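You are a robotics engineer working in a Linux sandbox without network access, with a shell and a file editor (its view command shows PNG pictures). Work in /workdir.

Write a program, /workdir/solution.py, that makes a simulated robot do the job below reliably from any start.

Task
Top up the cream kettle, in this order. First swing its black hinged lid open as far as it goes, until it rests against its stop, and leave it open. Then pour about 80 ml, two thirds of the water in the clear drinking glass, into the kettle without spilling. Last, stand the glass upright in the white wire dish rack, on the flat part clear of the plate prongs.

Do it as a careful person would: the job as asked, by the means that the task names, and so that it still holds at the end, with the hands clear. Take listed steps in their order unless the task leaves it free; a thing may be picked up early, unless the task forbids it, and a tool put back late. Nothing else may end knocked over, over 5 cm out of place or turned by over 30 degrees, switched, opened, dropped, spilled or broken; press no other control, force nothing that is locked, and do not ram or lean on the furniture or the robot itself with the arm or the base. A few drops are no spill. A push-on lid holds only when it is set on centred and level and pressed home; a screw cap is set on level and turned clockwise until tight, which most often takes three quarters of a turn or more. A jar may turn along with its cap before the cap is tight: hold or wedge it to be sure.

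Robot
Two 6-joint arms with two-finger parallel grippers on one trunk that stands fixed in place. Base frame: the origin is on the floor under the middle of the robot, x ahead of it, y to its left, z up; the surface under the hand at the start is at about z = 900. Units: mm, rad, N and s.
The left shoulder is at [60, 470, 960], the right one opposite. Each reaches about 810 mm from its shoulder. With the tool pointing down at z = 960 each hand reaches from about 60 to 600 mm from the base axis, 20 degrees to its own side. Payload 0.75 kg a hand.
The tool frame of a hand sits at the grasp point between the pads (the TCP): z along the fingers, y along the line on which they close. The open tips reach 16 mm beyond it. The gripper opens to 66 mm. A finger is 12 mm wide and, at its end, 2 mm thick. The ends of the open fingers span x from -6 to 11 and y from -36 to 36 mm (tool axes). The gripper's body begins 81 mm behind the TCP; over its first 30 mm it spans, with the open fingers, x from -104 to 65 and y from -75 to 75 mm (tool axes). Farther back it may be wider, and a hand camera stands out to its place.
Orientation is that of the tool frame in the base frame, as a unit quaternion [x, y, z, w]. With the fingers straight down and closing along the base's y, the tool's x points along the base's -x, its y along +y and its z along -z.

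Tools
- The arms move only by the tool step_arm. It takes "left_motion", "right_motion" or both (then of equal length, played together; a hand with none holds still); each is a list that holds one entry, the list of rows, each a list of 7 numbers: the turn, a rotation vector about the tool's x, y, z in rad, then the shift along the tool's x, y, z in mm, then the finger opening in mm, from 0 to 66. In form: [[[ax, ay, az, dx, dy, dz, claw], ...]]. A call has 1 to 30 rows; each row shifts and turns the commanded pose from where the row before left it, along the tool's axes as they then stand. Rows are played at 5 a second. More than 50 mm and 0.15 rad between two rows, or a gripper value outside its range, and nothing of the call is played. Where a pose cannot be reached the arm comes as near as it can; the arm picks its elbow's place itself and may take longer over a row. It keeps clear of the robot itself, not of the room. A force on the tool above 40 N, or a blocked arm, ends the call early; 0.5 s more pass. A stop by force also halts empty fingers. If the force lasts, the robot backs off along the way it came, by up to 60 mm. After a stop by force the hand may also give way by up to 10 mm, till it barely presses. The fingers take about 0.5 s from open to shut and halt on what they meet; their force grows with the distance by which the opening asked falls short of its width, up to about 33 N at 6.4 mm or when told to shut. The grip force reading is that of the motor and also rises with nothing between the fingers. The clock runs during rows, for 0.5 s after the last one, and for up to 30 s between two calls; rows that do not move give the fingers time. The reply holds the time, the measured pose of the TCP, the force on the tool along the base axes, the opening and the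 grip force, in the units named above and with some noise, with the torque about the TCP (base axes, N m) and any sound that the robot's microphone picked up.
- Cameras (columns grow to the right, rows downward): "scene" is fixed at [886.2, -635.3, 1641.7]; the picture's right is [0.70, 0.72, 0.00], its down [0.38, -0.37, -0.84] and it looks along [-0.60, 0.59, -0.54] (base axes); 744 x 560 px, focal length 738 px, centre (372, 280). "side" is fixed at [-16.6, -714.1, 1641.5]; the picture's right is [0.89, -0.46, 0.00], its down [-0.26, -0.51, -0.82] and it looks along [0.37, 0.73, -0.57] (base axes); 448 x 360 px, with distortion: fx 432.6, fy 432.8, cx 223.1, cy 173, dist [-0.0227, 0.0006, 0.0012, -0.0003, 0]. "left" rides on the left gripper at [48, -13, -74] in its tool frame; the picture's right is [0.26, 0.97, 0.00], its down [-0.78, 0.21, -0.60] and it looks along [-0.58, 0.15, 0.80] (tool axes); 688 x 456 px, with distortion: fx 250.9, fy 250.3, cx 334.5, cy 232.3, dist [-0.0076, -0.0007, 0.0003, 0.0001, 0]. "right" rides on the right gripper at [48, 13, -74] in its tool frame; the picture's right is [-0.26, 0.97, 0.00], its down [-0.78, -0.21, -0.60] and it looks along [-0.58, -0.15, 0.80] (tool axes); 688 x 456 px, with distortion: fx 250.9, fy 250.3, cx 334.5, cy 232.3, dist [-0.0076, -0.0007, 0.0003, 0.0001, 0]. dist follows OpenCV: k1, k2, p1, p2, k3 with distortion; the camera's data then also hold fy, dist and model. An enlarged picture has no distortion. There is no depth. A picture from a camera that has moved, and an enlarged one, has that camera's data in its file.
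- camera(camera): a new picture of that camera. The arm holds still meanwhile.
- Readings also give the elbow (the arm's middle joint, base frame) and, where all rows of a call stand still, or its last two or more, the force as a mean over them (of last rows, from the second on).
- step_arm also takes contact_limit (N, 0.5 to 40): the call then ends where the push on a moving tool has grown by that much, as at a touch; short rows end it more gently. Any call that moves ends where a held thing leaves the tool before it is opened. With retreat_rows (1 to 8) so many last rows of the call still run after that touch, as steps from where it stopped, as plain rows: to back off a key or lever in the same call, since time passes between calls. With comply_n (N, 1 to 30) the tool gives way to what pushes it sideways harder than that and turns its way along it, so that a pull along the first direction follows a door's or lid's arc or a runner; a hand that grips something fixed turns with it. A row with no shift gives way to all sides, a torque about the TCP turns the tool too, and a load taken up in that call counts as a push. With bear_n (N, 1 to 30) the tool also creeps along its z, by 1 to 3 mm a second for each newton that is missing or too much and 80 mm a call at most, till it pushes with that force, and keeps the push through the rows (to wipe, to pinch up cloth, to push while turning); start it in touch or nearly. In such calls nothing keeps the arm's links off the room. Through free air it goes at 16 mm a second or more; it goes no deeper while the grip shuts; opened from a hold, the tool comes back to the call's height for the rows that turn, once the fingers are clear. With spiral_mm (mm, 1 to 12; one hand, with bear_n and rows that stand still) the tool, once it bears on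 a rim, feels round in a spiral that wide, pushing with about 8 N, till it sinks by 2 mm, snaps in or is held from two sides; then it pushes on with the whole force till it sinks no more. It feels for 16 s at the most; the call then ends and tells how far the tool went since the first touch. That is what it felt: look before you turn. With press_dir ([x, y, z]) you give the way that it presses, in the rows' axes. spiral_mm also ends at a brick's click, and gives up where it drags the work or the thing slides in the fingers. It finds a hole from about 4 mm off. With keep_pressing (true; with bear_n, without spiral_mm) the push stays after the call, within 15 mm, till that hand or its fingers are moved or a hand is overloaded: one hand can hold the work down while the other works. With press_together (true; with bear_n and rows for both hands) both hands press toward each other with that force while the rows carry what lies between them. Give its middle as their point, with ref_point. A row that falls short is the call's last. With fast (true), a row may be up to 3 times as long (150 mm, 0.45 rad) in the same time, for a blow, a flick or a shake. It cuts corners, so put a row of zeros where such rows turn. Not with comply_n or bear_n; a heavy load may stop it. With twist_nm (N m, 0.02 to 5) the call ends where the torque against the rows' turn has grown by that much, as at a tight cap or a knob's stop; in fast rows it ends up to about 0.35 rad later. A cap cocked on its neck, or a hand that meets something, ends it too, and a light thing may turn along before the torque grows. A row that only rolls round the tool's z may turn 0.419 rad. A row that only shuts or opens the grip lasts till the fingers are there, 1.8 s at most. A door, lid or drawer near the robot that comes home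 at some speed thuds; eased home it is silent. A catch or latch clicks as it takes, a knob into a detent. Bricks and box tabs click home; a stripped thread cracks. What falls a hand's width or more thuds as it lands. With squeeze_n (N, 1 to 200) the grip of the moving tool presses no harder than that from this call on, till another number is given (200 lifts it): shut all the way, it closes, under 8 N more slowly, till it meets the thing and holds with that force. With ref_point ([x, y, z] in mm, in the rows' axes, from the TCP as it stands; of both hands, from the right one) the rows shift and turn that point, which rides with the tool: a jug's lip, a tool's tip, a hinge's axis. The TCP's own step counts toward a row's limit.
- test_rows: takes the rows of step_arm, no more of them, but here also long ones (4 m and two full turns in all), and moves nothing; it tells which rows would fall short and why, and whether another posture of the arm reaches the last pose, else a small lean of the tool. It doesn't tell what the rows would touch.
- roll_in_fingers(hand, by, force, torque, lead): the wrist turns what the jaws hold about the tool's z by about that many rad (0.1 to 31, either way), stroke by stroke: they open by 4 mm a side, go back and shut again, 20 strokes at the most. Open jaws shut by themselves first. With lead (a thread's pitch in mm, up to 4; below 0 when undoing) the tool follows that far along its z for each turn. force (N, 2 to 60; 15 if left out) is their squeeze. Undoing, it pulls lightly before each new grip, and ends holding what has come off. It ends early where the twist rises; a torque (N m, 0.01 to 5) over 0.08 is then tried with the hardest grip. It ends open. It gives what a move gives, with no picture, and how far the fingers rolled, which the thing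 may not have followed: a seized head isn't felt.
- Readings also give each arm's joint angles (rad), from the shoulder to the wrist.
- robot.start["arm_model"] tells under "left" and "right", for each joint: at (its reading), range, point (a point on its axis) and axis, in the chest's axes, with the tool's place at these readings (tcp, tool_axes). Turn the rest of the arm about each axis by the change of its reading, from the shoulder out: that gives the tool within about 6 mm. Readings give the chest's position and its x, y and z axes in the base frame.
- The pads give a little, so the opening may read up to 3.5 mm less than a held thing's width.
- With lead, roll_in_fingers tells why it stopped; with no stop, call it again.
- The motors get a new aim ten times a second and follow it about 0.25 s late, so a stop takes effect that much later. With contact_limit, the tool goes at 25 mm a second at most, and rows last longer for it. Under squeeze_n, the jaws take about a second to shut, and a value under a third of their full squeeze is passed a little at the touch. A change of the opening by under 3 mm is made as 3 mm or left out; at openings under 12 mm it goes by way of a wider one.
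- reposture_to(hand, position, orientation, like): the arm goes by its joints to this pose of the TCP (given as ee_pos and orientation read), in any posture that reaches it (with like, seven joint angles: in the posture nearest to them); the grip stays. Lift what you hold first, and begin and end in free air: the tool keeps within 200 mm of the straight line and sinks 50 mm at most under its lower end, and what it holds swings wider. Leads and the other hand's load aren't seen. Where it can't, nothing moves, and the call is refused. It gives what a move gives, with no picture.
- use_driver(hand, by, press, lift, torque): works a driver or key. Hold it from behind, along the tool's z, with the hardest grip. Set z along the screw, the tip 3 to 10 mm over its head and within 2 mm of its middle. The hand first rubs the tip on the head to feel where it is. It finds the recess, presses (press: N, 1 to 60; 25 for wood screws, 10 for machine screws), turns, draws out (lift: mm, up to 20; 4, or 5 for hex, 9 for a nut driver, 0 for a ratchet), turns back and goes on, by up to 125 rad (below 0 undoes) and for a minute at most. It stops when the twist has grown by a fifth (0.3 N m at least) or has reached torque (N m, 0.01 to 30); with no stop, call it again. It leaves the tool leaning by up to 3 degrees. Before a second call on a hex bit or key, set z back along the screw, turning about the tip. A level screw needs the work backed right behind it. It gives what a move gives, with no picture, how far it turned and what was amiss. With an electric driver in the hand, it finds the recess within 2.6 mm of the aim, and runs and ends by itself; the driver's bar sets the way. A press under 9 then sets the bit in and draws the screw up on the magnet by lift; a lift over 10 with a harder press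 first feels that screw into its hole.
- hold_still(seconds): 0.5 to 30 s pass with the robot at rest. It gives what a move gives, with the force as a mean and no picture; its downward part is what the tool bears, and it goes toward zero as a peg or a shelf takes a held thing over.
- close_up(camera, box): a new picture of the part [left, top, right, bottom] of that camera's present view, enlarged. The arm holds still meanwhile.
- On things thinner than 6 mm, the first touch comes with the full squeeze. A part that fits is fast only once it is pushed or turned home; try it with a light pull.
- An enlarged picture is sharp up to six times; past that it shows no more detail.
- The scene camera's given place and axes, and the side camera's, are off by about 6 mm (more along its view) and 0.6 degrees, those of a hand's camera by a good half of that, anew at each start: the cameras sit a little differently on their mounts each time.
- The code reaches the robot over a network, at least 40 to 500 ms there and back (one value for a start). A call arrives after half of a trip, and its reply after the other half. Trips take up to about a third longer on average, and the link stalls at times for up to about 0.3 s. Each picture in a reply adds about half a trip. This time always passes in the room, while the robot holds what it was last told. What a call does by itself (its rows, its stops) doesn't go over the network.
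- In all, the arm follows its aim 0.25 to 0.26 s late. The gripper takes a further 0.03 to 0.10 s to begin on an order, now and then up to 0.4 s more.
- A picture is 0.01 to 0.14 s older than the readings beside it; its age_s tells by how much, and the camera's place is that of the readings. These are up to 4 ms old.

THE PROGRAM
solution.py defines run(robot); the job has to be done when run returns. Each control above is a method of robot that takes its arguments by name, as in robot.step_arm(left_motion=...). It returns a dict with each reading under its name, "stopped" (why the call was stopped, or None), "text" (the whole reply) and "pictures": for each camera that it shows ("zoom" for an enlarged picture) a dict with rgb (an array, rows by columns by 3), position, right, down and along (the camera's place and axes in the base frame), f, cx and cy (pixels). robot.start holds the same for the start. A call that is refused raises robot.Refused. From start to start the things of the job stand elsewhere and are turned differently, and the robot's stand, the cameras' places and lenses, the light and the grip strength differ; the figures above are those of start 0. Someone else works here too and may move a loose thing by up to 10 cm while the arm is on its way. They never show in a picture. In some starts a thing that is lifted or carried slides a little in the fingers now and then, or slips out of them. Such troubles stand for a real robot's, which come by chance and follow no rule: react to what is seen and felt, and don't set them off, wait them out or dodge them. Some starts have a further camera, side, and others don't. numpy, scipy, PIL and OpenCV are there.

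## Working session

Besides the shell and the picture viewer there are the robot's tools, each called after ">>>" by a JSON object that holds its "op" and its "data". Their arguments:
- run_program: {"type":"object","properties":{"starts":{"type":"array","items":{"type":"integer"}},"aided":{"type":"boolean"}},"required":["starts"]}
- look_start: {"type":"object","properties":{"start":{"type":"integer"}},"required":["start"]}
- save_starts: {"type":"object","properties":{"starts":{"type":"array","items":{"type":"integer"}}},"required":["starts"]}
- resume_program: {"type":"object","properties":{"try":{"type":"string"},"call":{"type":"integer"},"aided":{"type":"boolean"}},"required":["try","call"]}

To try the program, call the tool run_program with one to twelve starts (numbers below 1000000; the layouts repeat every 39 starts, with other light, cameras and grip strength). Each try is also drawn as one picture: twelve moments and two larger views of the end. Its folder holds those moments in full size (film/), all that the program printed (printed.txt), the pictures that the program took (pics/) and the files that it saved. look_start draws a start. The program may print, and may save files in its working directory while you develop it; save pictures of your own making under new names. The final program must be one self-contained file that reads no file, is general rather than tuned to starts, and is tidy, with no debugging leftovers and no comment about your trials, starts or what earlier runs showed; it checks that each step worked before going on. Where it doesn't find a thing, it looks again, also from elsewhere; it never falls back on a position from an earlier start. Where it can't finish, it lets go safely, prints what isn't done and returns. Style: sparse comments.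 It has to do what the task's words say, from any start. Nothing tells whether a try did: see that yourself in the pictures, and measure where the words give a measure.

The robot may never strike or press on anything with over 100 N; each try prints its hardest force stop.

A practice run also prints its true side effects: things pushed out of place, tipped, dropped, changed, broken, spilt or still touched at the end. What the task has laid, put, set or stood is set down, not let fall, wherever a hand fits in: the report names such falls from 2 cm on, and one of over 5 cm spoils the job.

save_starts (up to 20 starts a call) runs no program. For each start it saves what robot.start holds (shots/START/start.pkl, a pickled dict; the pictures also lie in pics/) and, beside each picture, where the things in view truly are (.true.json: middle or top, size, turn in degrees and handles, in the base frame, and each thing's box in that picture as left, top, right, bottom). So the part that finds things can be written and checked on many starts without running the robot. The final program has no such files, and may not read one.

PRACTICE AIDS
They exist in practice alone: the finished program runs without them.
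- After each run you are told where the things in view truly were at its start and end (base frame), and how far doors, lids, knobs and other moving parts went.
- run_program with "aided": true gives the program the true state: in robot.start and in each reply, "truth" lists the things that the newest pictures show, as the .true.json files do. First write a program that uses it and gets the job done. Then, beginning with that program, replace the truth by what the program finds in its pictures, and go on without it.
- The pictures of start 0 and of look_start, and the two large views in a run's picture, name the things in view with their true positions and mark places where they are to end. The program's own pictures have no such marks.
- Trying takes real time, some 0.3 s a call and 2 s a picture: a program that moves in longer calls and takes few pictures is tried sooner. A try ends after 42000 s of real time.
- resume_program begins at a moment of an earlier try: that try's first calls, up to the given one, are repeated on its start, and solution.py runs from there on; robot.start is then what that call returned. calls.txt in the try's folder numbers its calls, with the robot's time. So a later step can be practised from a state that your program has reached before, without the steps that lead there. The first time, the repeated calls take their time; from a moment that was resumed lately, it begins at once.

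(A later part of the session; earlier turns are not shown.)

>>> {"op": "run_program", "data": {"starts": [10,17,18,20,22,24,25,26,27,29,30,31], "aided": true}}

```text
start 10: the program ran to its end; ended at 343 s after 189 calls; force stops 0; side effects: none; picture: runs/020_start10/film.png
truly, at the start (base frame, mm): kettle lid middle [362.0, -89.0, 1099.0], turned to -0.0 degrees (shut 0.0, open 82.0); drinking glass middle [467.0, 189.0, 956.0], turned -91.0 degrees; kettle middle [366.0, -61.0, 998.0], turned 82.0 degrees; rack top [595.0, 310.0, 928.0], turned -90.0 degrees; sponge middle [450.0, 605.0, 916.0]; dishwasher tablet middle [567.0, -432.0, 911.0], turned -86.0 degrees; dishwasher tablet middle [570.0, -470.0, 911.0], turned -83.0 degrees; tablet dish middle [570.0, -470.0, 917.0], turned -86.0 degrees; dishwasher tablet middle [573.0, -508.0, 911.0], turned -80.0 degrees; mug middle [565.0, -325.0, 947.0], turned -130.0 degrees; steel scourer middle [563.0, 606.0, 915.0]; washing-up liquid middle [665.0, 605.0, 1012.0], turned -15.0 degrees; carrot end middle [615.0, -665.0, 914.0], turned -80.0 degrees; carrot end middle [595.0, -700.0, 918.0], turned 50.0 degrees; teaspoon middle [665.0, -510.0, 907.0], turned -82.0 degrees
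truly, at the end (base frame, mm): kettle lid middle [367.0, -43.0, 1156.0], turned to 81.8 degrees (shut 0.0, open 82.0); drinking glass middle [622.0, 440.0, 984.0], turned 7.0 degrees; kettle middle [364.0, -65.0, 998.0], turned 82.0 degrees; rack top [595.0, 310.0, 928.0], turned -90.0 degrees; sponge middle [450.0, 605.0, 916.0]; dishwasher tablet middle [567.0, -432.0, 911.0], turned -86.0 degrees; dishwasher tablet middle [570.0, -470.0, 911.0], turned -83.0 degrees; tablet dish middle [570.0, -470.0, 917.0], turned -86.0 degrees; dishwasher tablet middle [573.0, -508.0, 911.0], turned -80.0 degrees; mug middle [565.0, -325.0, 947.0], turned -130.0 degrees; steel scourer middle [563.0, 606.0, 915.0]; washing-up liquid middle [665.0, 605.0, 1012.0], turned -15.0 degrees; carrot end middle [615.0, -665.0, 914.0], turned -80.0 degrees; carrot end middle [595.0, -700.0, 918.0], turned 50.0 degrees
truly, parts that move: kettle lid turns from 0 (shut) to 82 (open) degrees: -0 at the start, -0 to 82 on the way, 81.8 at the end; kettle switch turns from 0 (shut) to 14 (open) degrees: -0 at the start, -0 to -0 on the way, 0 at the end; dishwasher program dial turns from 0 (shut) to 240 (open) degrees: 0 at the start, 0 to 0 on the way, 0 at the end; top kitchen unit drawer slides from 0 (shut) to 460 (open) mm: 0 at the start, 0 to 0 on the way, 0 at the end; soap pump slides from 0 (shut) to 13 (open) mm: -0 at the start, -0 to -0 on the way, -0 at the end
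Poured 76 of 124 ml.

start 17: the program ran to its end; ended at 370 s after 194 calls; force stops 0; side effects: none; picture: runs/020_start17/film.png
truly, at the start (base frame, mm): kettle lid middle [425.0, -27.0, 1099.0], turned to -0.0 degrees (shut 0.0, open 82.0); drinking glass middle [418.0, 168.0, 956.0], turned -1.0 degrees; kettle middle [428.0, -55.0, 998.0], turned -83.0 degrees; rack top [695.0, 310.0, 928.0], turned -90.0 degrees; sponge middle [550.0, 605.0, 916.0]; dishwasher power button middle [364.0, 400.0, 771.0], slid to -0.0 (shut 0.0, open 2.0); dishwasher program dial middle [355.0, 340.0, 777.0], turned to 0.0 degrees (shut 0.0, open 240.0); dishwasher tablet middle [667.0, -432.0, 911.0], turned -86.0 degrees; dishwasher tablet middle [670.0, -470.0, 911.0], turned -83.0 degrees; tablet dish middle [670.0, -470.0, 917.0], turned -86.0 degrees; kettle switch middle [335.0, -91.0, 922.0], turned to -0.0 degrees (shut 0.0, open 14.0); dishwasher tablet middle [673.0, -508.0, 911.0], turned -80.0 degrees
truly, at the end (base frame, mm): kettle lid middle [428.0, -76.0, 1156.0], turned to 82.0 degrees (shut 0.0, open 82.0); drinking glass middle [703.0, 441.0, 984.0], turned 33.0 degrees; kettle middle [424.0, -55.0, 998.0], turned -82.0 degrees; rack top [695.0, 310.0, 928.0], turned -90.0 degrees; sponge middle [550.0, 605.0, 916.0]; dishwasher program dial middle [355.0, 340.0, 777.0], turned to 0.0 degrees (shut 0.0, open 240.0); dishwasher tablet middle [667.0, -432.0, 911.0], turned -86.0 degrees; dishwasher tablet middle [670.0, -470.0, 911.0], turned -83.0 degrees
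truly, parts that move: kettle lid turns from 0 (shut) to 82 (open) degrees: -0 at the start, -0 to 82 on the way, 82 at the end; dishwasher power button slides from 0 (shut) to 2 (open) mm: -0 at the start, -0 to -0 on the way, -0 at the end; dishwasher program dial turns from 0 (shut) to 240 (open) degrees: 0 at the start, 0 to 0 on the way, 0 at the end; kettle switch turns from 0 (shut) to 14 (open) degrees: -0 at the start, -0 to -0 on the way, 0 at the end; dishwasher start button slides from 0 (shut) to 2 (open) mm: -0 at the start, -0 to -0 on the way, -0 at the end; top kitchen unit drawer slides from 0 (shut) to 460 (open) mm: 0 at the start, 0 to 0 on the way, 0 at the end; soap pump slides from 0 (shut) to 13 (open) mm: -0 at the start, -0 to -0 on the way, -0 at the end
Poured 83 of 121 ml.

start 18: the program ran to its end; ended at 423 s after 186 calls; force stops 0; side effects: none; picture: runs/020_start18/film.png
truly, at the start (base frame, mm): kettle lid middle [321.0, -22.0, 1099.0], turned to -0.0 degrees (shut 0.0, open 82.0); drinking glass middle [429.0, 360.0, 956.0], turned -153.0 degrees; kettle middle [318.0, 6.0, 998.0], turned 97.0 degrees; rack top [595.0, 310.0, 928.0], turned -90.0 degrees; sponge middle [450.0, 605.0, 916.0]; dishwasher tablet middle [567.0, -432.0, 911.0], turned -86.0 degrees; dishwasher tablet middle [570.0, -470.0, 911.0], turned -83.0 degrees; tablet dish middle [570.0, -470.0, 917.0], turned -86.0 degrees; dishwasher tablet middle [573.0, -508.0, 911.0], turned -80.0 degrees; mug middle [565.0, -325.0, 947.0], turned -130.0 degrees; steel scourer middle [563.0, 606.0, 915.0]; dishwasher program dial middle [255.0, 340.0, 777.0], turned to 0.0 degrees (shut 0.0, open 240.0); washing-up liquid middle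 [665.0, 605.0, 1012.0], turned -15.0 degrees; carrot end middle [615.0, -665.0, 914.0], turned -80.0 degrees
truly, at the end (base frame, mm): kettle lid middle [313.0, 26.0, 1156.0], turned to 82.0 degrees (shut 0.0, open 82.0); drinking glass middle [622.0, 440.0, 984.0], turned -105.0 degrees; kettle middle [316.0, 5.0, 998.0], turned 97.0 degrees; rack top [595.0, 310.0, 928.0], turned -90.0 degrees; sponge middle [450.0, 605.0, 916.0]; dishwasher tablet middle [567.0, -432.0, 911.0], turned -86.0 degrees; dishwasher tablet middle [570.0, -470.0, 911.0], turned -83.0 degrees; tablet dish middle [570.0, -470.0, 917.0], turned -86.0 degrees; dishwasher tablet middle [573.0, -508.0, 911.0], turned -80.0 degrees; mug middle [565.0, -325.0, 947.0], turned -130.0 degrees; steel scourer middle [563.0, 606.0, 915.0]; dishwasher program dial middle [255.0, 340.0, 777.0], turned to 0.0 degrees (shut 0.0, open 240.0); washing-up liquid middle [665.0, 605.0, 1012.0], turned -15.0 degrees
truly, parts that move: kettle lid turns from 0 (shut) to 82 (open) degrees: -0 at the start, -0 to 82 on the way, 82 at the end; dishwasher program dial turns from 0 (shut) to 240 (open) degrees: 0 at the start, 0 to 0 on the way, 0 at the end; kettle switch turns from 0 (shut) to 14 (open) degrees: -0 at the start, -0 to -0 on the way, 0 at the end; dishwasher power button slides from 0 (shut) to 2 (open) mm: -0 at the start, -0 to -0 on the way, -0 at the end; dishwasher start button slides from 0 (shut) to 2 (open) mm: -0 at the start, -0 to -0 on the way, -0 at the end; top kitchen unit drawer slides from 0 (shut) to 460 (open) mm: 0 at the start, 0 to 0 on the way, 0 at the end; soap pump slides from 0 (shut) to 13 (open) mm: -0 at the start, -0 to -0 on the way, -0 at the end
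Poured 81 of 120 ml.

start 20: the program ran to its end; ended at 372 s after 190 calls; force stops 0; side effects: none; picture: runs/020_start20/film.png
truly, at the start (base frame, mm): kettle lid middle [422.0, -42.0, 1099.0], turned to -0.0 degrees (shut 0.0, open 82.0); drinking glass middle [430.0, 232.0, 956.0], turned 111.0 degrees; kettle middle [425.0, -70.0, 998.0], turned -83.0 degrees; rack top [645.0, 260.0, 928.0], turned -90.0 degrees; sponge middle [500.0, 555.0, 916.0]; dishwasher tablet middle [617.0, -482.0, 911.0], turned -86.0 degrees; mug middle [615.0, -375.0, 947.0], turned -130.0 degrees; steel scourer middle [613.0, 556.0, 915.0]; dishwasher tablet middle [620.0, -520.0, 911.0], turned -83.0 degrees; tablet dish middle [620.0, -520.0, 917.0], turned -86.0 degrees; dishwasher tablet middle [623.0, -558.0, 911.0], turned -80.0 degrees; dishwasher program dial middle [305.0, 290.0, 777.0], turned to 0.0 degrees (shut 0.0, open 240.0); kettle switch middle [331.0, -105.0, 922.0], turned to -0.0 degrees (shut 0.0, open 14.0)
truly, at the end (base frame, mm): kettle lid middle [427.0, -91.0, 1156.0], turned to 82.0 degrees (shut 0.0, open 82.0); drinking glass middle [673.0, 388.0, 984.0], turned 175.0 degrees; kettle middle [423.0, -69.0, 998.0], turned -83.0 degrees; rack top [645.0, 260.0, 928.0], turned -90.0 degrees; sponge middle [500.0, 555.0, 916.0]; dishwasher tablet middle [617.0, -482.0, 911.0], turned -86.0 degrees; mug middle [615.0, -375.0, 947.0], turned -130.0 degrees; steel scourer middle [613.0, 556.0, 915.0]; dishwasher tablet middle [620.0, -520.0, 911.0], turned -83.0 degrees; tablet dish middle [620.0, -520.0, 917.0], turned -86.0 degrees; dishwasher tablet middle [623.0, -558.0, 911.0], turned -80.0 degrees; kettle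 switch middle [330.0, -105.0, 922.0], turned to 0.0 degrees (shut 0.0, open 14.0)
truly, parts that move: kettle lid turns from 0 (shut) to 82 (open) degrees: -0 at the start, -0 to 82 on the way, 82 at the end; dishwasher program dial turns from 0 (shut) to 240 (open) degrees: 0 at the start, 0 to 0 on the way, 0 at the end; kettle switch turns from 0 (shut) to 14 (open) degrees: -0 at the start, -0 to -0 on the way, 0 at the end; dishwasher start button slides from 0 (shut) to 2 (open) mm: -0 at the start, -0 to -0 on the way, -0 at the end; soap pump slides from 0 (shut) to 13 (open) mm: -0 at the start, -0 to -0 on the way, -0 at the end
Poured 82 of 121 ml.

start 22: the program ran to its end; ended at 357 s after 184 calls; force stops 0; side effects: none; picture: runs/020_start22/film.png
truly, at the start (base frame, mm): kettle lid middle [346.0, -64.0, 1099.0], turned to -0.0 degrees (shut 0.0, open 82.0); drinking glass middle [446.0, 281.0, 956.0], turned 21.0 degrees; kettle middle [362.0, -87.0, 998.0], turned -55.0 degrees; rack top [595.0, 310.0, 928.0], turned -90.0 degrees; sponge middle [450.0, 605.0, 916.0]; dishwasher tablet middle [570.0, -470.0, 911.0], turned -83.0 degrees; dishwasher tablet middle [567.0, -432.0, 911.0], turned -86.0 degrees; tablet dish middle [570.0, -470.0, 917.0], turned -86.0 degrees; dishwasher tablet middle [573.0, -508.0, 911.0], turned -80.0 degrees; mug middle [565.0, -325.0, 947.0], turned -130.0 degrees; steel scourer middle [563.0, 606.0, 915.0]; kettle switch middle [296.0, -162.0, 922.0], turned to -0.0 degrees (shut 0.0, open 14.0); dishwasher program dial middle [255.0, 340.0, 777.0], turned to 0.0 degrees (shut 0.0, open 240.0); washing-up liquid middle [665.0, 605.0, 1012.0], turned -15.0 degrees; carrot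 end middle [615.0, -665.0, 914.0], turned -80.0 degrees; carrot end middle [595.0, -700.0, 918.0], turned 50.0 degrees
truly, at the end (base frame, mm): kettle lid middle [377.0, -103.0, 1156.0], turned to 82.0 degrees (shut 0.0, open 82.0); drinking glass middle [623.0, 439.0, 984.0], turned 79.0 degrees; kettle middle [364.0, -86.0, 998.0], turned -54.0 degrees; rack top [595.0, 310.0, 928.0], turned -90.0 degrees; sponge middle [450.0, 605.0, 916.0]; dishwasher tablet middle [570.0, -470.0, 911.0], turned -83.0 degrees; dishwasher tablet middle [567.0, -432.0, 911.0], turned -86.0 degrees; tablet dish middle [570.0, -470.0, 917.0], turned -86.0 degrees; dishwasher tablet middle [573.0, -508.0, 911.0], turned -80.0 degrees; steel scourer middle [563.0, 606.0, 915.0]; mug middle [565.0, -325.0, 947.0], turned -130.0 degrees; kettle switch middle [299.0, -162.0, 922.0], turned to 0.0 degrees (shut 0.0, open 14.0); washing-up liquid middle [665.0, 605.0, 1012.0], turned -15.0 degrees; carrot end middle [615.0, -665.0, 914.0], turned -80.0 degrees; carrot end middle [595.0, -700.0, 918.0], turned 50.0 degrees
truly, parts that move: kettle lid turns from 0 (shut) to 82 (open) degrees: -0 at the start, -0 to 82 on the way, 82 at the end; kettle switch turns from 0 (shut) to 14 (open) degrees: -0 at the start, -0 to -0 on the way, 0 at the end; dishwasher program dial turns from 0 (shut) to 240 (open) degrees: 0 at the start, 0 to 0 on the way, 0 at the end; soap pump slides from 0 (shut) to 13 (open) mm: -0 at the start, -0 to -0 on the way, -0 at the end
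Poured 83 of 119 ml.

start 24: the program ran to its end; ended at 383 s after 188 calls; force stops 0; side effects: none; picture: runs/020_start24/film.png
truly, at the start (base frame, mm): kettle lid middle [368.0, -31.0, 1099.0], turned to -0.0 degrees (shut 0.0, open 82.0); drinking glass middle [443.0, 227.0, 956.0], turned 106.0 degrees; kettle middle [351.0, -53.0, 998.0], turned -127.0 degrees; rack top [595.0, 310.0, 928.0], turned -90.0 degrees; sponge middle [450.0, 605.0, 916.0]; dishwasher tablet middle [567.0, -432.0, 911.0], turned -86.0 degrees; dishwasher tablet middle [570.0, -470.0, 911.0], turned -83.0 degrees; tablet dish middle [570.0, -470.0, 917.0], turned -86.0 degrees; dishwasher tablet middle [573.0, -508.0, 911.0], turned -80.0 degrees; mug middle [565.0, -325.0, 947.0], turned -130.0 degrees; steel scourer middle [563.0, 606.0, 915.0]; dishwasher program dial middle [255.0, 340.0, 777.0], turned to 0.0 degrees (shut 0.0, open 240.0); washing-up liquid middle [665.0, 605.0, 1012.0], turned -15.0 degrees; carrot end middle [615.0, -665.0, 914.0], turned -80.0 degrees; carrot end middle [595.0, -700.0, 918.0], turned 50.0 degrees
truly, at the end (base frame, mm): kettle lid middle [329.0, -77.0, 1156.0], turned to 81.9 degrees (shut 0.0, open 82.0); drinking glass middle [623.0, 439.0, 984.0], turned 178.0 degrees; kettle middle [341.0, -59.0, 998.0], turned -126.0 degrees; rack top [595.0, 310.0, 928.0], turned -90.0 degrees; sponge middle [450.0, 605.0, 916.0]; dishwasher tablet middle [567.0, -432.0, 911.0], turned -86.0 degrees; dishwasher tablet middle [570.0, -470.0, 911.0], turned -83.0 degrees; tablet dish middle [570.0, -470.0, 917.0], turned -86.0 degrees; dishwasher tablet middle [573.0, -508.0, 911.0], turned -80.0 degrees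; steel scourer middle [563.0, 606.0, 915.0]; mug middle [565.0, -325.0, 947.0], turned -130.0 degrees; washing-up liquid middle [665.0, 605.0, 1012.0], turned -15.0 degrees; carrot end middle [615.0, -665.0, 914.0], turned -80.0 degrees; carrot end middle [595.0, -700.0, 918.0], turned 50.0 degrees
truly, parts that move: kettle lid turns from 0 (shut) to 82 (open) degrees: -0 at the start, -0 to 82 on the way, 81.9 at the end; dishwasher program dial turns from 0 (shut) to 240 (open) degrees: 0 at the start, 0 to 0 on the way, 0 at the end; kettle switch turns from 0 (shut) to 14 (open) degrees: -0 at the start, -0 to -0 on the way, 0 at the end; top kitchen unit drawer slides from 0 (shut) to 460 (open) mm: 0 at the start, 0 to 0 on the way, 0 at the end; soap pump slides from 0 (shut) to 13 (open) mm: -0 at the start, -0 to -0 on the way, -0 at the end
Poured 80 of 120 ml.

start 25: the program ran to its end; ended at 401 s after 186 calls; force stops 0; side effects: none; picture: runs/020_start25/film.png
truly, at the start (base frame, mm): kettle lid middle [394.0, 29.0, 1099.0], turned to -0.0 degrees (shut 0.0, open 82.0); drinking glass middle [339.0, 262.0, 956.0], turned -115.0 degrees; kettle middle [408.0, 53.0, 998.0], turned 61.0 degrees; rack top [645.0, 360.0, 928.0], turned -90.0 degrees; sponge middle [500.0, 655.0, 916.0]; dishwasher program dial middle [305.0, 390.0, 777.0], turned to 0.0 degrees (shut 0.0, open 240.0); dishwasher tablet middle [623.0, -458.0, 911.0], turned -80.0 degrees; dishwasher tablet middle [620.0, -420.0, 911.0], turned -83.0 degrees; tablet dish middle [620.0, -420.0, 917.0], turned -86.0 degrees; dishwasher tablet middle [617.0, -382.0, 911.0], turned -86.0 degrees; steel scourer middle [613.0, 656.0, 915.0]; mug middle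 [615.0, -275.0, 947.0], turned -130.0 degrees
truly, at the end (base frame, mm): kettle lid middle [417.0, 75.0, 1156.0], turned to 82.0 degrees (shut 0.0, open 82.0); drinking glass middle [672.0, 490.0, 984.0], turned -52.0 degrees; kettle middle [407.0, 55.0, 998.0], turned 62.0 degrees; rack top [645.0, 360.0, 928.0], turned -90.0 degrees; sponge middle [500.0, 655.0, 916.0]; dishwasher tablet middle [623.0, -458.0, 911.0], turned -80.0 degrees; dishwasher tablet middle [620.0, -420.0, 911.0], turned -83.0 degrees; tablet dish middle [620.0, -420.0, 917.0], turned -86.0 degrees; dishwasher tablet middle [617.0, -382.0, 911.0], turned -86.0 degrees; steel scourer middle [613.0, 656.0, 915.0]; mug middle [615.0, -275.0, 947.0], turned -130.0 degrees
truly, parts that move: kettle lid turns from 0 (shut) to 82 (open) degrees: -0 at the start, -0 to 82 on the way, 82 at the end; dishwasher program dial turns from 0 (shut) to 240 (open) degrees: 0 at the start, 0 to 0 on the way, 0 at the end; kettle switch turns from 0 (shut) to 14 (open) degrees: -0 at the start, -0 to -0 on the way, 0 at the end; dishwasher start button slides from 0 (shut) to 2 (open) mm: -0 at the start, -0 to -0 on the way, -0 at the end; top kitchen unit drawer slides from 0 (shut) to 460 (open) mm: 0 at the start, 0 to 0 on the way, 0 at the end; soap pump slides from 0 (shut) to 13 (open) mm: -0 at the start, -0 to -0 on the way, -0 at the end
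Poured 80 of 120 ml.

start 26: the program ran to its end; ended at 352 s after 195 calls; force stops 0; side effects: none; picture: runs/020_start26/film.png
truly, at the start (base frame, mm): kettle lid middle [327.0, 13.0, 1099.0], turned to -0.0 degrees (shut 0.0, open 82.0); drinking glass middle [410.0, 380.0, 956.0], turned -163.0 degrees; kettle middle [340.0, -12.0, 998.0], turned -62.0 degrees; rack top [595.0, 360.0, 928.0], turned -90.0 degrees; sponge middle [450.0, 655.0, 916.0]; dishwasher tablet middle [573.0, -458.0, 911.0], turned -80.0 degrees; dishwasher tablet middle [570.0, -420.0, 911.0], turned -83.0 degrees; tablet dish middle [570.0, -420.0, 917.0], turned -86.0 degrees; dishwasher tablet middle [567.0, -382.0, 911.0], turned -86.0 degrees; dishwasher program dial middle [255.0, 390.0, 777.0], turned to 0.0 degrees (shut 0.0, open 240.0); steel scourer middle [563.0, 656.0, 915.0]; mug middle [565.0, -275.0, 947.0], turned -130.0 degrees; carrot end middle [595.0, -650.0, 918.0], turned 50.0 degrees; carrot end middle [615.0, -615.0, 914.0], turned -80.0 degrees; side plate middle [615.0, -640.0, 910.0], turned -90.0 degrees; washing-up liquid middle [665.0, 655.0, 1012.0], turned -15.0 degrees
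truly, at the end (base frame, mm): kettle lid middle [351.0, -31.0, 1156.0], turned to 82.0 degrees (shut 0.0, open 82.0); drinking glass middle [617.0, 457.0, 984.0], turned -119.0 degrees; kettle middle [340.0, -12.0, 998.0], turned -62.0 degrees; rack top [595.0, 360.0, 928.0], turned -90.0 degrees; sponge middle [450.0, 655.0, 916.0]; dishwasher tablet middle [573.0, -458.0, 911.0], turned -80.0 degrees; dishwasher tablet middle [570.0, -420.0, 911.0], turned -83.0 degrees; tablet dish middle [570.0, -420.0, 917.0], turned -86.0 degrees; dishwasher tablet middle [567.0, -382.0, 911.0], turned -86.0 degrees; dishwasher program dial middle [255.0, 390.0, 777.0], turned to 0.0 degrees (shut 0.0, open 240.0); steel scourer middle [563.0, 656.0, 915.0]; mug middle [565.0, -275.0, 947.0], turned -130.0 degrees; carrot end middle [595.0, -650.0, 918.0], turned 50.0 degrees; carrot end middle [615.0, -615.0, 914.0], turned -80.0 degrees; washing-up liquid middle [665.0, 655.0, 1012.0], turned -15.0 degrees; side plate middle [615.0, -640.0, 910.0], turned -90.0 degrees
truly, parts that move: kettle lid turns from 0 (shut) to 82 (open) degrees: -0 at the start, -0 to 82 on the way, 82 at the end; dishwasher program dial turns from 0 (shut) to 240 (open) degrees: 0 at the start, 0 to 0 on the way, 0 at the end; kettle switch turns from 0 (shut) to 14 (open) degrees: -0 at the start, -0 to -0 on the way, 0 at the end; top kitchen unit drawer slides from 0 (shut) to 460 (open) mm: 0 at the start, 0 to 0 on the way, 0 at the end; dishwasher start button slides from 0 (shut) to 2 (open) mm: -0 at the start, -0 to -0 on the way, -0 at the end; soap pump slides from 0 (shut) to 13 (open) mm: -0 at the start, -0 to -0 on the way, -0 at the end
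Poured 87 of 119 ml.

start 27: the program ran to its end; ended at 360 s after 186 calls; force stops 0; side effects: none; picture: runs/020_start27/film.png
truly, at the start (base frame, mm): kettle lid middle [378.0, 42.0, 1099.0], turned to -0.0 degrees (shut 0.0, open 82.0); drinking glass middle [433.0, 194.0, 956.0], turned -60.0 degrees; kettle middle [350.0, 41.0, 998.0], turned -176.0 degrees; rack top [595.0, 310.0, 928.0], turned -90.0 degrees; sponge middle [450.0, 605.0, 916.0]; dishwasher tablet middle [567.0, -432.0, 911.0], turned -86.0 degrees; dishwasher tablet middle [570.0, -470.0, 911.0], turned -83.0 degrees; tablet dish middle [570.0, -470.0, 917.0], turned -86.0 degrees; dishwasher tablet middle [573.0, -508.0, 911.0], turned -80.0 degrees; mug middle [565.0, -325.0, 947.0], turned -130.0 degrees; steel scourer middle [563.0, 606.0, 915.0]; dishwasher program dial middle [255.0, 340.0, 777.0], turned to 0.0 degrees (shut 0.0, open 240.0); kettle switch middle [318.0, 135.0, 922.0], turned to -0.0 degrees (shut 0.0, open 14.0); washing-up liquid middle [665.0, 605.0, 1012.0], turned -15.0 degrees; carrot end middle [615.0, -665.0, 914.0], turned -80.0 degrees; carrot end middle [595.0, -700.0, 918.0], turned 50.0 degrees
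truly, at the end (base frame, mm): kettle lid middle [330.0, 41.0, 1156.0], turned to 81.9 degrees (shut 0.0, open 82.0); drinking glass middle [622.0, 439.0, 984.0], turned 17.0 degrees; kettle middle [352.0, 43.0, 998.0], turned -175.0 degrees; rack top [595.0, 310.0, 928.0], turned -90.0 degrees; sponge middle [450.0, 605.0, 916.0]; dishwasher tablet middle [567.0, -432.0, 911.0], turned -86.0 degrees; dishwasher tablet middle [570.0, -470.0, 911.0], turned -83.0 degrees; tablet dish middle [570.0, -470.0, 917.0], turned -86.0 degrees; dishwasher tablet middle [573.0, -508.0, 911.0], turned -80.0 degrees; steel scourer middle [563.0, 606.0, 915.0]; mug middle [565.0, -325.0, 947.0], turned -130.0 degrees; kettle switch middle [320.0, 137.0, 922.0], turned to 0.0 degrees (shut 0.0, open 14.0); washing-up liquid middle [665.0, 605.0, 1012.0], turned -15.0 degrees; carrot end middle [615.0, -665.0, 914.0], turned -80.0 degrees
truly, parts that move: kettle lid turns from 0 (shut) to 82 (open) degrees: -0 at the start, -0 to 82 on the way, 81.9 at the end; dishwasher program dial turns from 0 (shut) to 240 (open) degrees: 0 at the start, 0 to 0 on the way, 0 at the end; kettle switch turns from 0 (shut) to 14 (open) degrees: -0 at the start, -0 to -0 on the way, 0 at the end; dishwasher start button slides from 0 (shut) to 2 (open) mm: -0 at the start, -0 to -0 on the way, -0 at the end; top kitchen unit drawer slides from 0 (shut) to 460 (open) mm: 0 at the start, 0 to 0 on the way, 0 at the end; soap pump slides from 0 (shut) to 13 (open) mm: -0 at the start, -0 to -0 on the way, -0 at the end
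Poured 81 of 120 ml.

start 29: the program ran to its end; ended at 345 s after 177 calls; force stops 0; side effects: none; picture: runs/020_start29/film.png
truly, at the start (base frame, mm): kettle lid middle [315.0, -46.0, 1099.0], turned to -0.0 degrees (shut 0.0, open 82.0); drinking glass middle [312.0, 133.0, 956.0], turned -95.0 degrees; kettle middle [323.0, -73.0, 998.0], turned -73.0 degrees; rack top [595.0, 210.0, 928.0], turned -90.0 degrees; sponge middle [450.0, 505.0, 916.0]; mug middle [565.0, -425.0, 947.0], turned -130.0 degrees; steel scourer middle [563.0, 506.0, 915.0]; dishwasher tablet middle [567.0, -532.0, 911.0], turned -86.0 degrees; dishwasher tablet middle [570.0, -570.0, 911.0], turned -83.0 degrees; tablet dish middle [570.0, -570.0, 917.0], turned -86.0 degrees; dishwasher tablet middle [573.0, -608.0, 911.0], turned -80.0 degrees; washing-up liquid middle [665.0, 505.0, 1012.0], turned -15.0 degrees; kettle switch middle [237.0, -124.0, 922.0], turned to -0.0 degrees (shut 0.0, open 14.0); top kitchen unit drawer middle [484.0, -353.0, 772.0], slid to 0.0 (shut 0.0, open 460.0)
truly, at the end (base frame, mm): kettle lid middle [330.0, -93.0, 1156.0], turned to 82.0 degrees (shut 0.0, open 82.0); drinking glass middle [621.0, 338.0, 984.0], turned -22.0 degrees; kettle middle [323.0, -72.0, 998.0], turned -73.0 degrees; rack top [595.0, 210.0, 928.0], turned -90.0 degrees; sponge middle [450.0, 505.0, 916.0]; steel scourer middle [563.0, 506.0, 915.0]; mug middle [565.0, -425.0, 947.0], turned -130.0 degrees; dishwasher tablet middle [567.0, -532.0, 911.0], turned -86.0 degrees; dishwasher tablet middle [570.0, -570.0, 911.0], turned -83.0 degrees; tablet dish middle [570.0, -570.0, 917.0], turned -86.0 degrees; dishwasher tablet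 middle [573.0, -608.0, 911.0], turned -80.0 degrees; washing-up liquid middle [665.0, 505.0, 1012.0], turned -15.0 degrees; kettle switch middle [238.0, -123.0, 922.0], turned to 0.0 degrees (shut 0.0, open 14.0)
truly, parts that move: kettle lid turns from 0 (shut) to 82 (open) degrees: -0 at the start, -0 to 82 on the way, 82 at the end; kettle switch turns from 0 (shut) to 14 (open) degrees: -0 at the start, -0 to -0 on the way, 0 at the end; top kitchen unit drawer slides from 0 (shut) to 460 (open) mm: 0 at the start, 0 to 0 on the way, 0 at the end; dishwasher program dial turns from 0 (shut) to 240 (open) degrees: 0 at the start, 0 to 0 on the way, 0 at the end; soap pump slides from 0 (shut) to 13 (open) mm: -0 at the start, -0 to -0 on the way, -0 at the end
Poured 94 of 120 ml.

start 30: the program ran to its end; ended at 618 s after 274 calls; force stops 0; side effects: none; picture: runs/020_start30/film.png
truly, at the start (base frame, mm): kettle lid middle [336.0, 27.0, 1099.0], turned to -0.0 degrees (shut 0.0, open 82.0); drinking glass middle [419.0, 191.0, 956.0], turned -122.0 degrees; kettle middle [363.0, 18.0, 998.0], turned -16.0 degrees; rack top [595.0, 360.0, 928.0], turned -90.0 degrees; sponge middle [450.0, 655.0, 916.0]; dishwasher tablet middle [573.0, -458.0, 911.0], turned -80.0 degrees; dishwasher tablet middle [570.0, -420.0, 911.0], turned -83.0 degrees; tablet dish middle [570.0, -420.0, 917.0], turned -86.0 degrees; dishwasher tablet middle [567.0, -382.0, 911.0], turned -86.0 degrees; mug middle [565.0, -275.0, 947.0], turned -130.0 degrees; steel scourer middle [563.0, 656.0, 915.0]; carrot end middle [595.0, -650.0, 918.0], turned 50.0 degrees; carrot end middle [615.0, -615.0, 914.0], turned -80.0 degrees; side plate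 middle [615.0, -640.0, 910.0], turned -90.0 degrees; washing-up liquid middle [665.0, 655.0, 1012.0], turned -15.0 degrees; teaspoon middle [665.0, -460.0, 907.0], turned -82.0 degrees
truly, at the end (base frame, mm): kettle lid middle [435.0, -69.0, 1156.0], turned to 81.9 degrees (shut 0.0, open 82.0); drinking glass middle [623.0, 461.0, 984.0], turned -67.0 degrees; kettle middle [414.0, -63.0, 998.0], turned -17.0 degrees; rack top [595.0, 360.0, 928.0], turned -90.0 degrees; sponge middle [450.0, 655.0, 916.0]; dishwasher tablet middle [573.0, -458.0, 911.0], turned -80.0 degrees; dishwasher tablet middle [570.0, -420.0, 911.0], turned -83.0 degrees; tablet dish middle [570.0, -420.0, 917.0], turned -86.0 degrees; dishwasher tablet middle [567.0, -382.0, 911.0], turned -86.0 degrees; steel scourer middle [563.0, 656.0, 915.0]; kettle switch middle [408.0, -162.0, 922.0], turned to 0.0 degrees (shut 0.0, open 14.0); mug middle [565.0, -275.0, 947.0], turned -130.0 degrees; carrot end middle [595.0, -650.0, 918.0], turned 50.0 degrees; carrot end middle [615.0, -615.0, 914.0], turned -80.0 degrees; side plate middle [615.0, -640.0, 910.0], turned -90.0 degrees; washing-up liquid middle [665.0, 655.0, 1012.0], turned -15.0 degrees
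truly, parts that move: kettle lid turns from 0 (shut) to 82 (open) degrees: -0 at the start, -0 to 82 on the way, 81.9 at the end; kettle switch turns from 0 (shut) to 14 (open) degrees: -0 at the start, -0 to -0 on the way, 0 at the end; dishwasher program dial turns from 0 (shut) to 240 (open) degrees: 0 at the start, 0 to 0 on the way, 0 at the end; top kitchen unit drawer slides from 0 (shut) to 460 (open) mm: 0 at the start, 0 to 0 on the way, 0 at the end
Setback: the kettle is not where it was
Setback: the glass has slid in the fingers
Poured 77 of 121 ml.

start 31: the program ran to its end; ended at 193 s after 95 calls; force stops 0; side effects: none; picture: runs/020_start31/film.png
truly, at the start (base frame, mm): kettle lid middle [392.0, -101.0, 1099.0], turned to -0.0 degrees (shut 0.0, open 82.0); drinking glass middle [431.0, 127.0, 956.0], turned -41.0 degrees; kettle middle [384.0, -74.0, 998.0], turned 108.0 degrees; rack top [645.0, 260.0, 928.0], turned -90.0 degrees; sponge middle [500.0, 555.0, 916.0]; dishwasher tablet middle [617.0, -482.0, 911.0], turned -86.0 degrees; mug middle [615.0, -375.0, 947.0], turned -130.0 degrees; steel scourer middle [613.0, 556.0, 915.0]; dishwasher tablet middle [620.0, -520.0, 911.0], turned -83.0 degrees; tablet dish middle [620.0, -520.0, 917.0], turned -86.0 degrees; dishwasher tablet middle [623.0, -558.0, 911.0], turned -80.0 degrees; dishwasher program dial middle [305.0, 290.0, 777.0], turned to 0.0 degrees (shut 0.0, open 240.0)
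truly, at the end (base frame, mm): kettle lid middle [374.0, -53.0, 1156.0], turned to 81.9 degrees (shut 0.0, open 82.0); drinking glass middle [431.0, 127.0, 956.0], turned -41.0 degrees; kettle middle [381.0, -73.0, 998.0], turned 107.0 degrees; rack top [645.0, 260.0, 928.0], turned -90.0 degrees; sponge middle [500.0, 555.0, 916.0]; dishwasher tablet middle [617.0, -482.0, 911.0], turned -86.0 degrees; mug middle [615.0, -375.0, 947.0], turned -130.0 degrees; steel scourer middle [613.0, 556.0, 915.0]; dishwasher tablet middle [620.0, -520.0, 911.0], turned -83.0 degrees; tablet dish middle [620.0, -520.0, 917.0], turned -86.0 degrees; dishwasher tablet middle [623.0, -558.0, 911.0], turned -80.0 degrees; dishwasher program dial middle [305.0, 290.0, 777.0], turned to 0.0 degrees (shut 0.0, open 240.0)
truly, parts that move: kettle lid turns from 0 (shut) to 82 (open) degrees: -0 at the start, -0 to 82 on the way, 81.9 at the end; dishwasher program dial turns from 0 (shut) to 240 (open) degrees: 0 at the start, 0 to 0 on the way, 0 at the end; kettle switch turns from 0 (shut) to 14 (open) degrees: -0 at the start, -0 to -0 on the way, 0 at the end; dishwasher start button slides from 0 (shut) to 2 (open) mm: -0 at the start, -0 to -0 on the way, -0 at the end; dishwasher power button slides from 0 (shut) to 2 (open) mm: -0 at the start, -0 to -0 on the way, -0 at the end; top kitchen unit drawer slides from 0 (shut) to 460 (open) mm: 0 at the start, 0 to 0 on the way, 0 at the end
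Setback: no arm can bring the glass there
Setback: no arm can bring the glass there
Setback: no arm can bring the glass there
Setback: no arm can bring the glass there
Setback: no arm can bring the glass there
Setback: no arm can bring the glass there
Not done: pour the water; stand the glass in the rack
```

```bash
cd /workdir; grep -v "see " runs/020_start31/log.txt | sed -n '/water ->/,$p' | head -12 | cut -c1-200; for s in 10 17 18 20 22 24 25 26 27 29 30; do echo "== $s $(grep Poured runs/020_start$s/printed.txt) $(grep water_level runs/020_start$s/log.txt | sed -e 's/.*-> //' -e 's/cpu.*//' | tr '\n' ' ')"; tac runs/020_start$s/log.txt | awk '/ pour (left|right) ->/{p=1} p{print} /plan_pour/{if(p)exit}' | tac | grep -E "plan_pour|check_hold" | sed -e 's/cpu.*H \[/H [/' -e 's/^.*\] \(check_hold\|plan_pour\)/\1/' | cut -c1-150 | sed -n '1p;$p'; done
```

```text
[ 64  129] water -> 122.31 cpu 1 K [ 0. -4.] 0 lid 81.90 81 G [-1.4 -2.7] [431.0, 127.0, 956.0] 0
[ 64  129] grip_options left -> [] cpu 1
[ 64  129] grip_options right -> [9, 9, 9, 12] cpu 1
[ 64  129] plan_spot -> (inf, None) cpu 0
[ 64  129] fetch TROUBLE no arm can bring the glass there
[ 65  136] regroup -> None cpu 0 K [ 0. -4.] 0 lid 81.90 81 G [-1.4 -2.7] [431.0, 127.0, 956.0] 0
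[ 70  140] bare_spots -> 3 cpu 0
[ 70  140] water_level -> [75.25, 0.87] cpu 0
[ 70  140] water_level -> [101.75, 0.18] cpu 0
[ 70  140] water -> 122.31 cpu 1 K [ 0. -4.] 0 lid 81.90 81 G [-1.8 -2.6] [431.0, 127.0, 956.0] 0
[ 70  140] grip_options left -> [] cpu 1
[ 70  140] grip_options right -> [9, 9, 9, 12] cpu 1
== 10 Poured 76 of 124 ml. [75.75, 0.83]  [63.25, 0.32]  [42.25, 0.82]  [34.5, 0.29]  
plan_pour left -> [(30, 60, 18)] cpu 0
check_hold left -> 4.56 H [ 1.   0.5 -1.4] tilt 41 41.30 [ 0.1 -2. ] [-3.7  0.6 -2.5]
== 17 Poured 83 of 121 ml. [75.25, 0.87]  [74.5, 0.87]  [36.25, 0.63]  [38.25, 0.85]  
plan_pour left -> [(9, -75, 18)] cpu 0
check_hold left -> 3.53 H [ 1.7 -3.9  0.6] tilt 42 41.50 [-0.5 -0.3] [ 3.2 -0.2  1.4]
== 18 Poured 81 of 120 ml. [74.0, 0.81]  [74.5, 0.78]  [37.25, 0.82]  [37.5, 0.53]  
plan_pour left -> [(28, 75, 45)] cpu 0
check_hold left -> 2.57 H [ 1.5  2.4 -1.6] tilt 43 42.70 [-0.5 -0.2] [-2.1  0.5  1.4]
== 20 Poured 82 of 121 ml. [75.25, 0.82]  [74.5, 0.79]  [38.25, 0.76]  [37.0, 0.85]  
plan_pour left -> [(9, -75, 18)] cpu 0
check_hold left -> 2.54 H [-0.7 -1.  -3.3] tilt 41 40.90 [-0.6  0. ] [-1.3  0.  -2.2]
== 22 Poured 83 of 119 ml. [73.25, 0.81]  [74.5, 0.81]  [35.75, 0.81]  [35.75, 0.82]  
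plan_pour left -> [(10, -60, 8)] cpu 0
check_hold left -> 2.96 H [ 3.5 -1.5  1.1] tilt 43 42.40 [-0.2 -0.3] [-1.9  0.5  2.2]
== 24 Poured 80 of 120 ml. [74.25, 0.82]  [74.25, 0.71]  [37.25, 0.79]  [38.5, 0.75]  
plan_pour left -> [(15, -60, 30)] cpu 0
check_hold left -> 3.31 H [ 2.5 -1.5 -1.8] tilt 42 42.50 [0.2 0.4] [-2.5 -0.1 -2.2]
== 25 Poured 80 of 120 ml. [74.5, 0.83]  [71.5, 0.44]  [38.5, 0.67]  [37.0, 0.22]  
plan_pour left -> [(12, 45, 18)] cpu 0
check_hold left -> 2.14 H [ 6.9 -1.6 -3.5] tilt 43 42.60 [-0.6 -0.4] [-1.9  0.4 -0.9]
== 26 Poured 87 of 119 ml. [74.25, 0.86]  [73.5, 0.87]  [34.25, 0.73]  [33.0, 0.61]  
plan_pour left -> [(8, 45, 8)] cpu 0
check_hold left -> 1.90 H [ 1.   2.2 -1.9] tilt 43 41.70 [ 0.9 -0.3] [-1.6  0.9 -0.2]
== 27 Poured 81 of 120 ml. [74.75, 0.78]  [74.0, 0.87]  [38.25, 0.68]  [37.5, 0.89]  
plan_pour left -> [(11, -45, 18)] cpu 0
check_hold left -> 2.04 H [-0.9 -0.4 -2. ] tilt 43 42.70 [0.1 0. ] [-0.4  0.2 -2. ]
== 29 Poured 94 of 120 ml. [74.75, 0.91]  [74.25, 0.83]  [30.25, 0.63]  [30.0, 0.59]  
plan_pour left -> [(8, -60, 8)] cpu 0
check_hold left -> 3.99 H [-3.4 -4.3 -0.4] tilt 45 41.70 [ 0.1 -3.6] [-3.2 -0.7  2.3]
== 30 Poured 77 of 121 ml. [75.0, 0.84]  [74.75, 0.86]  [75.5, 0.85]  [74.75, 0.87]  [41.0, 0.7]  [39.75, 0.91]  
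plan_pour left -> [(12, 75, 18)] cpu 0
check_hold left -> 3.20 H [-2.8  4.3 -1.4] tilt 41 41.50 [ 0.6 -0.3] [-3.2  0.1 -0.5]
```

```bash
cd /workdir && for s in 10 17 18 20 22 24 25 26 27 29 30; do echo "== $s"; grep -E "check_hold (left|right)|grip (left|right) -> 5" runs/020_start$s/log.txt | grep -v "see " | sed -E -e 's/^.*\] grip (l|r)[a-z]* -> ([0-9.]+).*/\n  \1 w\2:/' -e 's/^.*check_hold [a-z]* -> ([0-9]+).* tilt ([0-9]+) ([0-9.]+) \[ *([-0-9.]+) +([-0-9.]+) *\].*/ s\1 t\2\/\3 r\5;/' | tr -d '\n' | sed 's/  \([lr]\) w/\n  \1 w/g'; echo; done | grep -v '^$'
```

```text
== 10
  l w56.20: s1 t0/1.40 r0.9; s3 t2/2.90 r-3.2; s3 t4/3.70 r-2.4; s4 t41/41.30 r-2.; s5 t4/4.10 r-5.9; s8 t3/3.30 r-5.; s11 t0/0.60 r-4.5;
  l w55.80: s1 t0/0.40 r-0.7; s1 t1/0.70 r-0.4; s2 t14/13.90 r-0.4; s2 t3/3.20 r-2.2;
== 17
  l w57.20: s3 t1/1.40 r0.4; s4 t1/0.90 r-0.1; s4 t1/0.60 r-0.2; s3 t42/41.50 r-0.3; s3 t1/0.70 r-0.2; s2 t2/1.60 r-1.5; s2 t1/1.20 r-2.4;
  l w58.50: s1 t0/0.50 r0.2; s1 t1/0.80 r0.4; s1 t26/25.80 r0.1; s2 t0/0.60 r0.3;
== 18
  l w55.60: s3 t0/1.50 r1.4; s2 t0/0.70 r0.4; s4 t1/1.40 r-0.1; s2 t43/42.70 r-0.2; s3 t1/0.80 r-0.3; s3 t1/1.80 r1.1; s3 t2/0.50 r1.2;
  l w55.60: s1 t0/0.00 r0.2; s0 t1/1.30 r-0.2; s1 t14/13.60 r0.9; s0 t1/0.60 r0.2;
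== 20
  l w56.20: s2 t0/1.30 r-0.; s2 t0/1.30 r0.2; s1 t1/1.40 r1.3; s2 t41/40.90 r0.; s1 t1/1.40 r1.1; s0 t0/1.00 r0.8; s1 t1/0.70 r1.2;
  l w56.40: s0 t0/0.50 r0.4; s0 t1/0.80 r1.; s1 t26/26.50 r-0.; s0 t1/0.60 r0.7;
== 22
  l w55.10: s1 t1/1.10 r0.1; s1 t1/1.00 r0.3; s2 t1/1.30 r0.9; s2 t43/42.40 r-0.3; s2 t1/2.00 r1.3; s2 t1/1.00 r0.6; s1 t0/0.70 r-0.3;
  l w56.10: s1 t0/0.30 r0.4; s1 t1/0.30 r0.4; s0 t14/14.10 r0.2; s0 t1/0.80 r-0.2;
== 24
  l w56.10: s0 t0/0.50 r-0.5; s0 t1/0.20 r-0.; s1 t1/0.90 r-0.1; s3 t42/42.50 r0.4; s2 t0/0.70 r0.1; s4 t1/1.50 r-0.7; s4 t1/0.50 r-0.8;
  l w56.10: s2 t0/0.40 r0.1; s2 t1/0.60 r0.5; s1 t14/13.60 r0.7; s1 t1/0.70 r0.2;
== 25
  l w55.40: s2 t0/0.20 r-0.4; s2 t1/0.90 r-0.9; s2 t1/1.20 r-0.2; s2 t43/42.60 r-0.4; s2 t0/0.60 r0.2; s2 t1/1.60 r0.; s2 t1/0.30 r0.6;
  l w55.90: s1 t0/1.20 r0.7; s0 t1/0.80 r0.5; s0 t27/25.80 r0.9; s0 t2/1.50 r0.1;
== 26
  l w55.80: s0 t1/0.50 r-0.4; s1 t0/0.20 r0.3; s2 t1/1.40 r0.5; s1 t43/41.70 r-0.3; s2 t2/1.80 r0.2; s2 t1/1.20 r-0.1; s0 t0/0.80 r-0.6;
  l w55.80: s1 t0/0.60 r0.2; s7 t0/0.50 r0.; s8 t14/14.20 r-0.4; s8 t1/1.40 r-0.8;
== 27
  l w56.40: s7 t0/0.80 r-0.4; s7 t0/0.40 r-0.3; s7 t1/0.60 r0.1; s2 t43/42.70 r0.; s1 t0/0.90 r0.4; s2 t1/0.90 r-0.1; s7 t0/0.80 r0.6;
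  l w55.90: s1 t0/0.50 r0.1; s4 t1/0.60 r0.2; s1 t14/14.30 r-0.2; s1 t0/0.10 r0.2;
== 29
  l w55.60: s0 t0/1.10 r-0.9; s1 t0/0.90 r-0.6; s3 t4/1.30 r-2.3; s3 t45/41.70 r-3.6; s4 t5/5.20 r-8.4; s7 t4/4.90 r-8.1; s7 t2/0.90 r-7.3;
  l w55.60: s1 t0/0.30 r-0.; s1 t2/1.10 r0.6; s0 t27/26.80 r-0.7; s1 t2/1.10 r-1.2;
== 30
  l w56.20: s1 t0/0.90 r-0.4; s3 t2/1.70 r-0.6; s11 t4/4.10 r3.2; s14 t43/43.20 r3.;
  l w55.40: s17 t1/1.60 r4.6; s16 t1/2.00 r5.; s18 t1/0.90 r4.5;
  l w56.00: s0 t1/1.00 r-0.4; s2 t0/1.10 r0.5; s2 t1/0.60 r-0.2; s3 t41/41.50 r-0.3; s4 t1/0.50 r-0.4; s3 t0/1.20 r0.4; s3 t2/0.20 r0.2;
  l w55.60: s0 t0/0.40 r0.4; s1 t1/1.50 r-0.2; s5 t14/13.30 r0.6; s5 t2/1.00 r-0.2;
```

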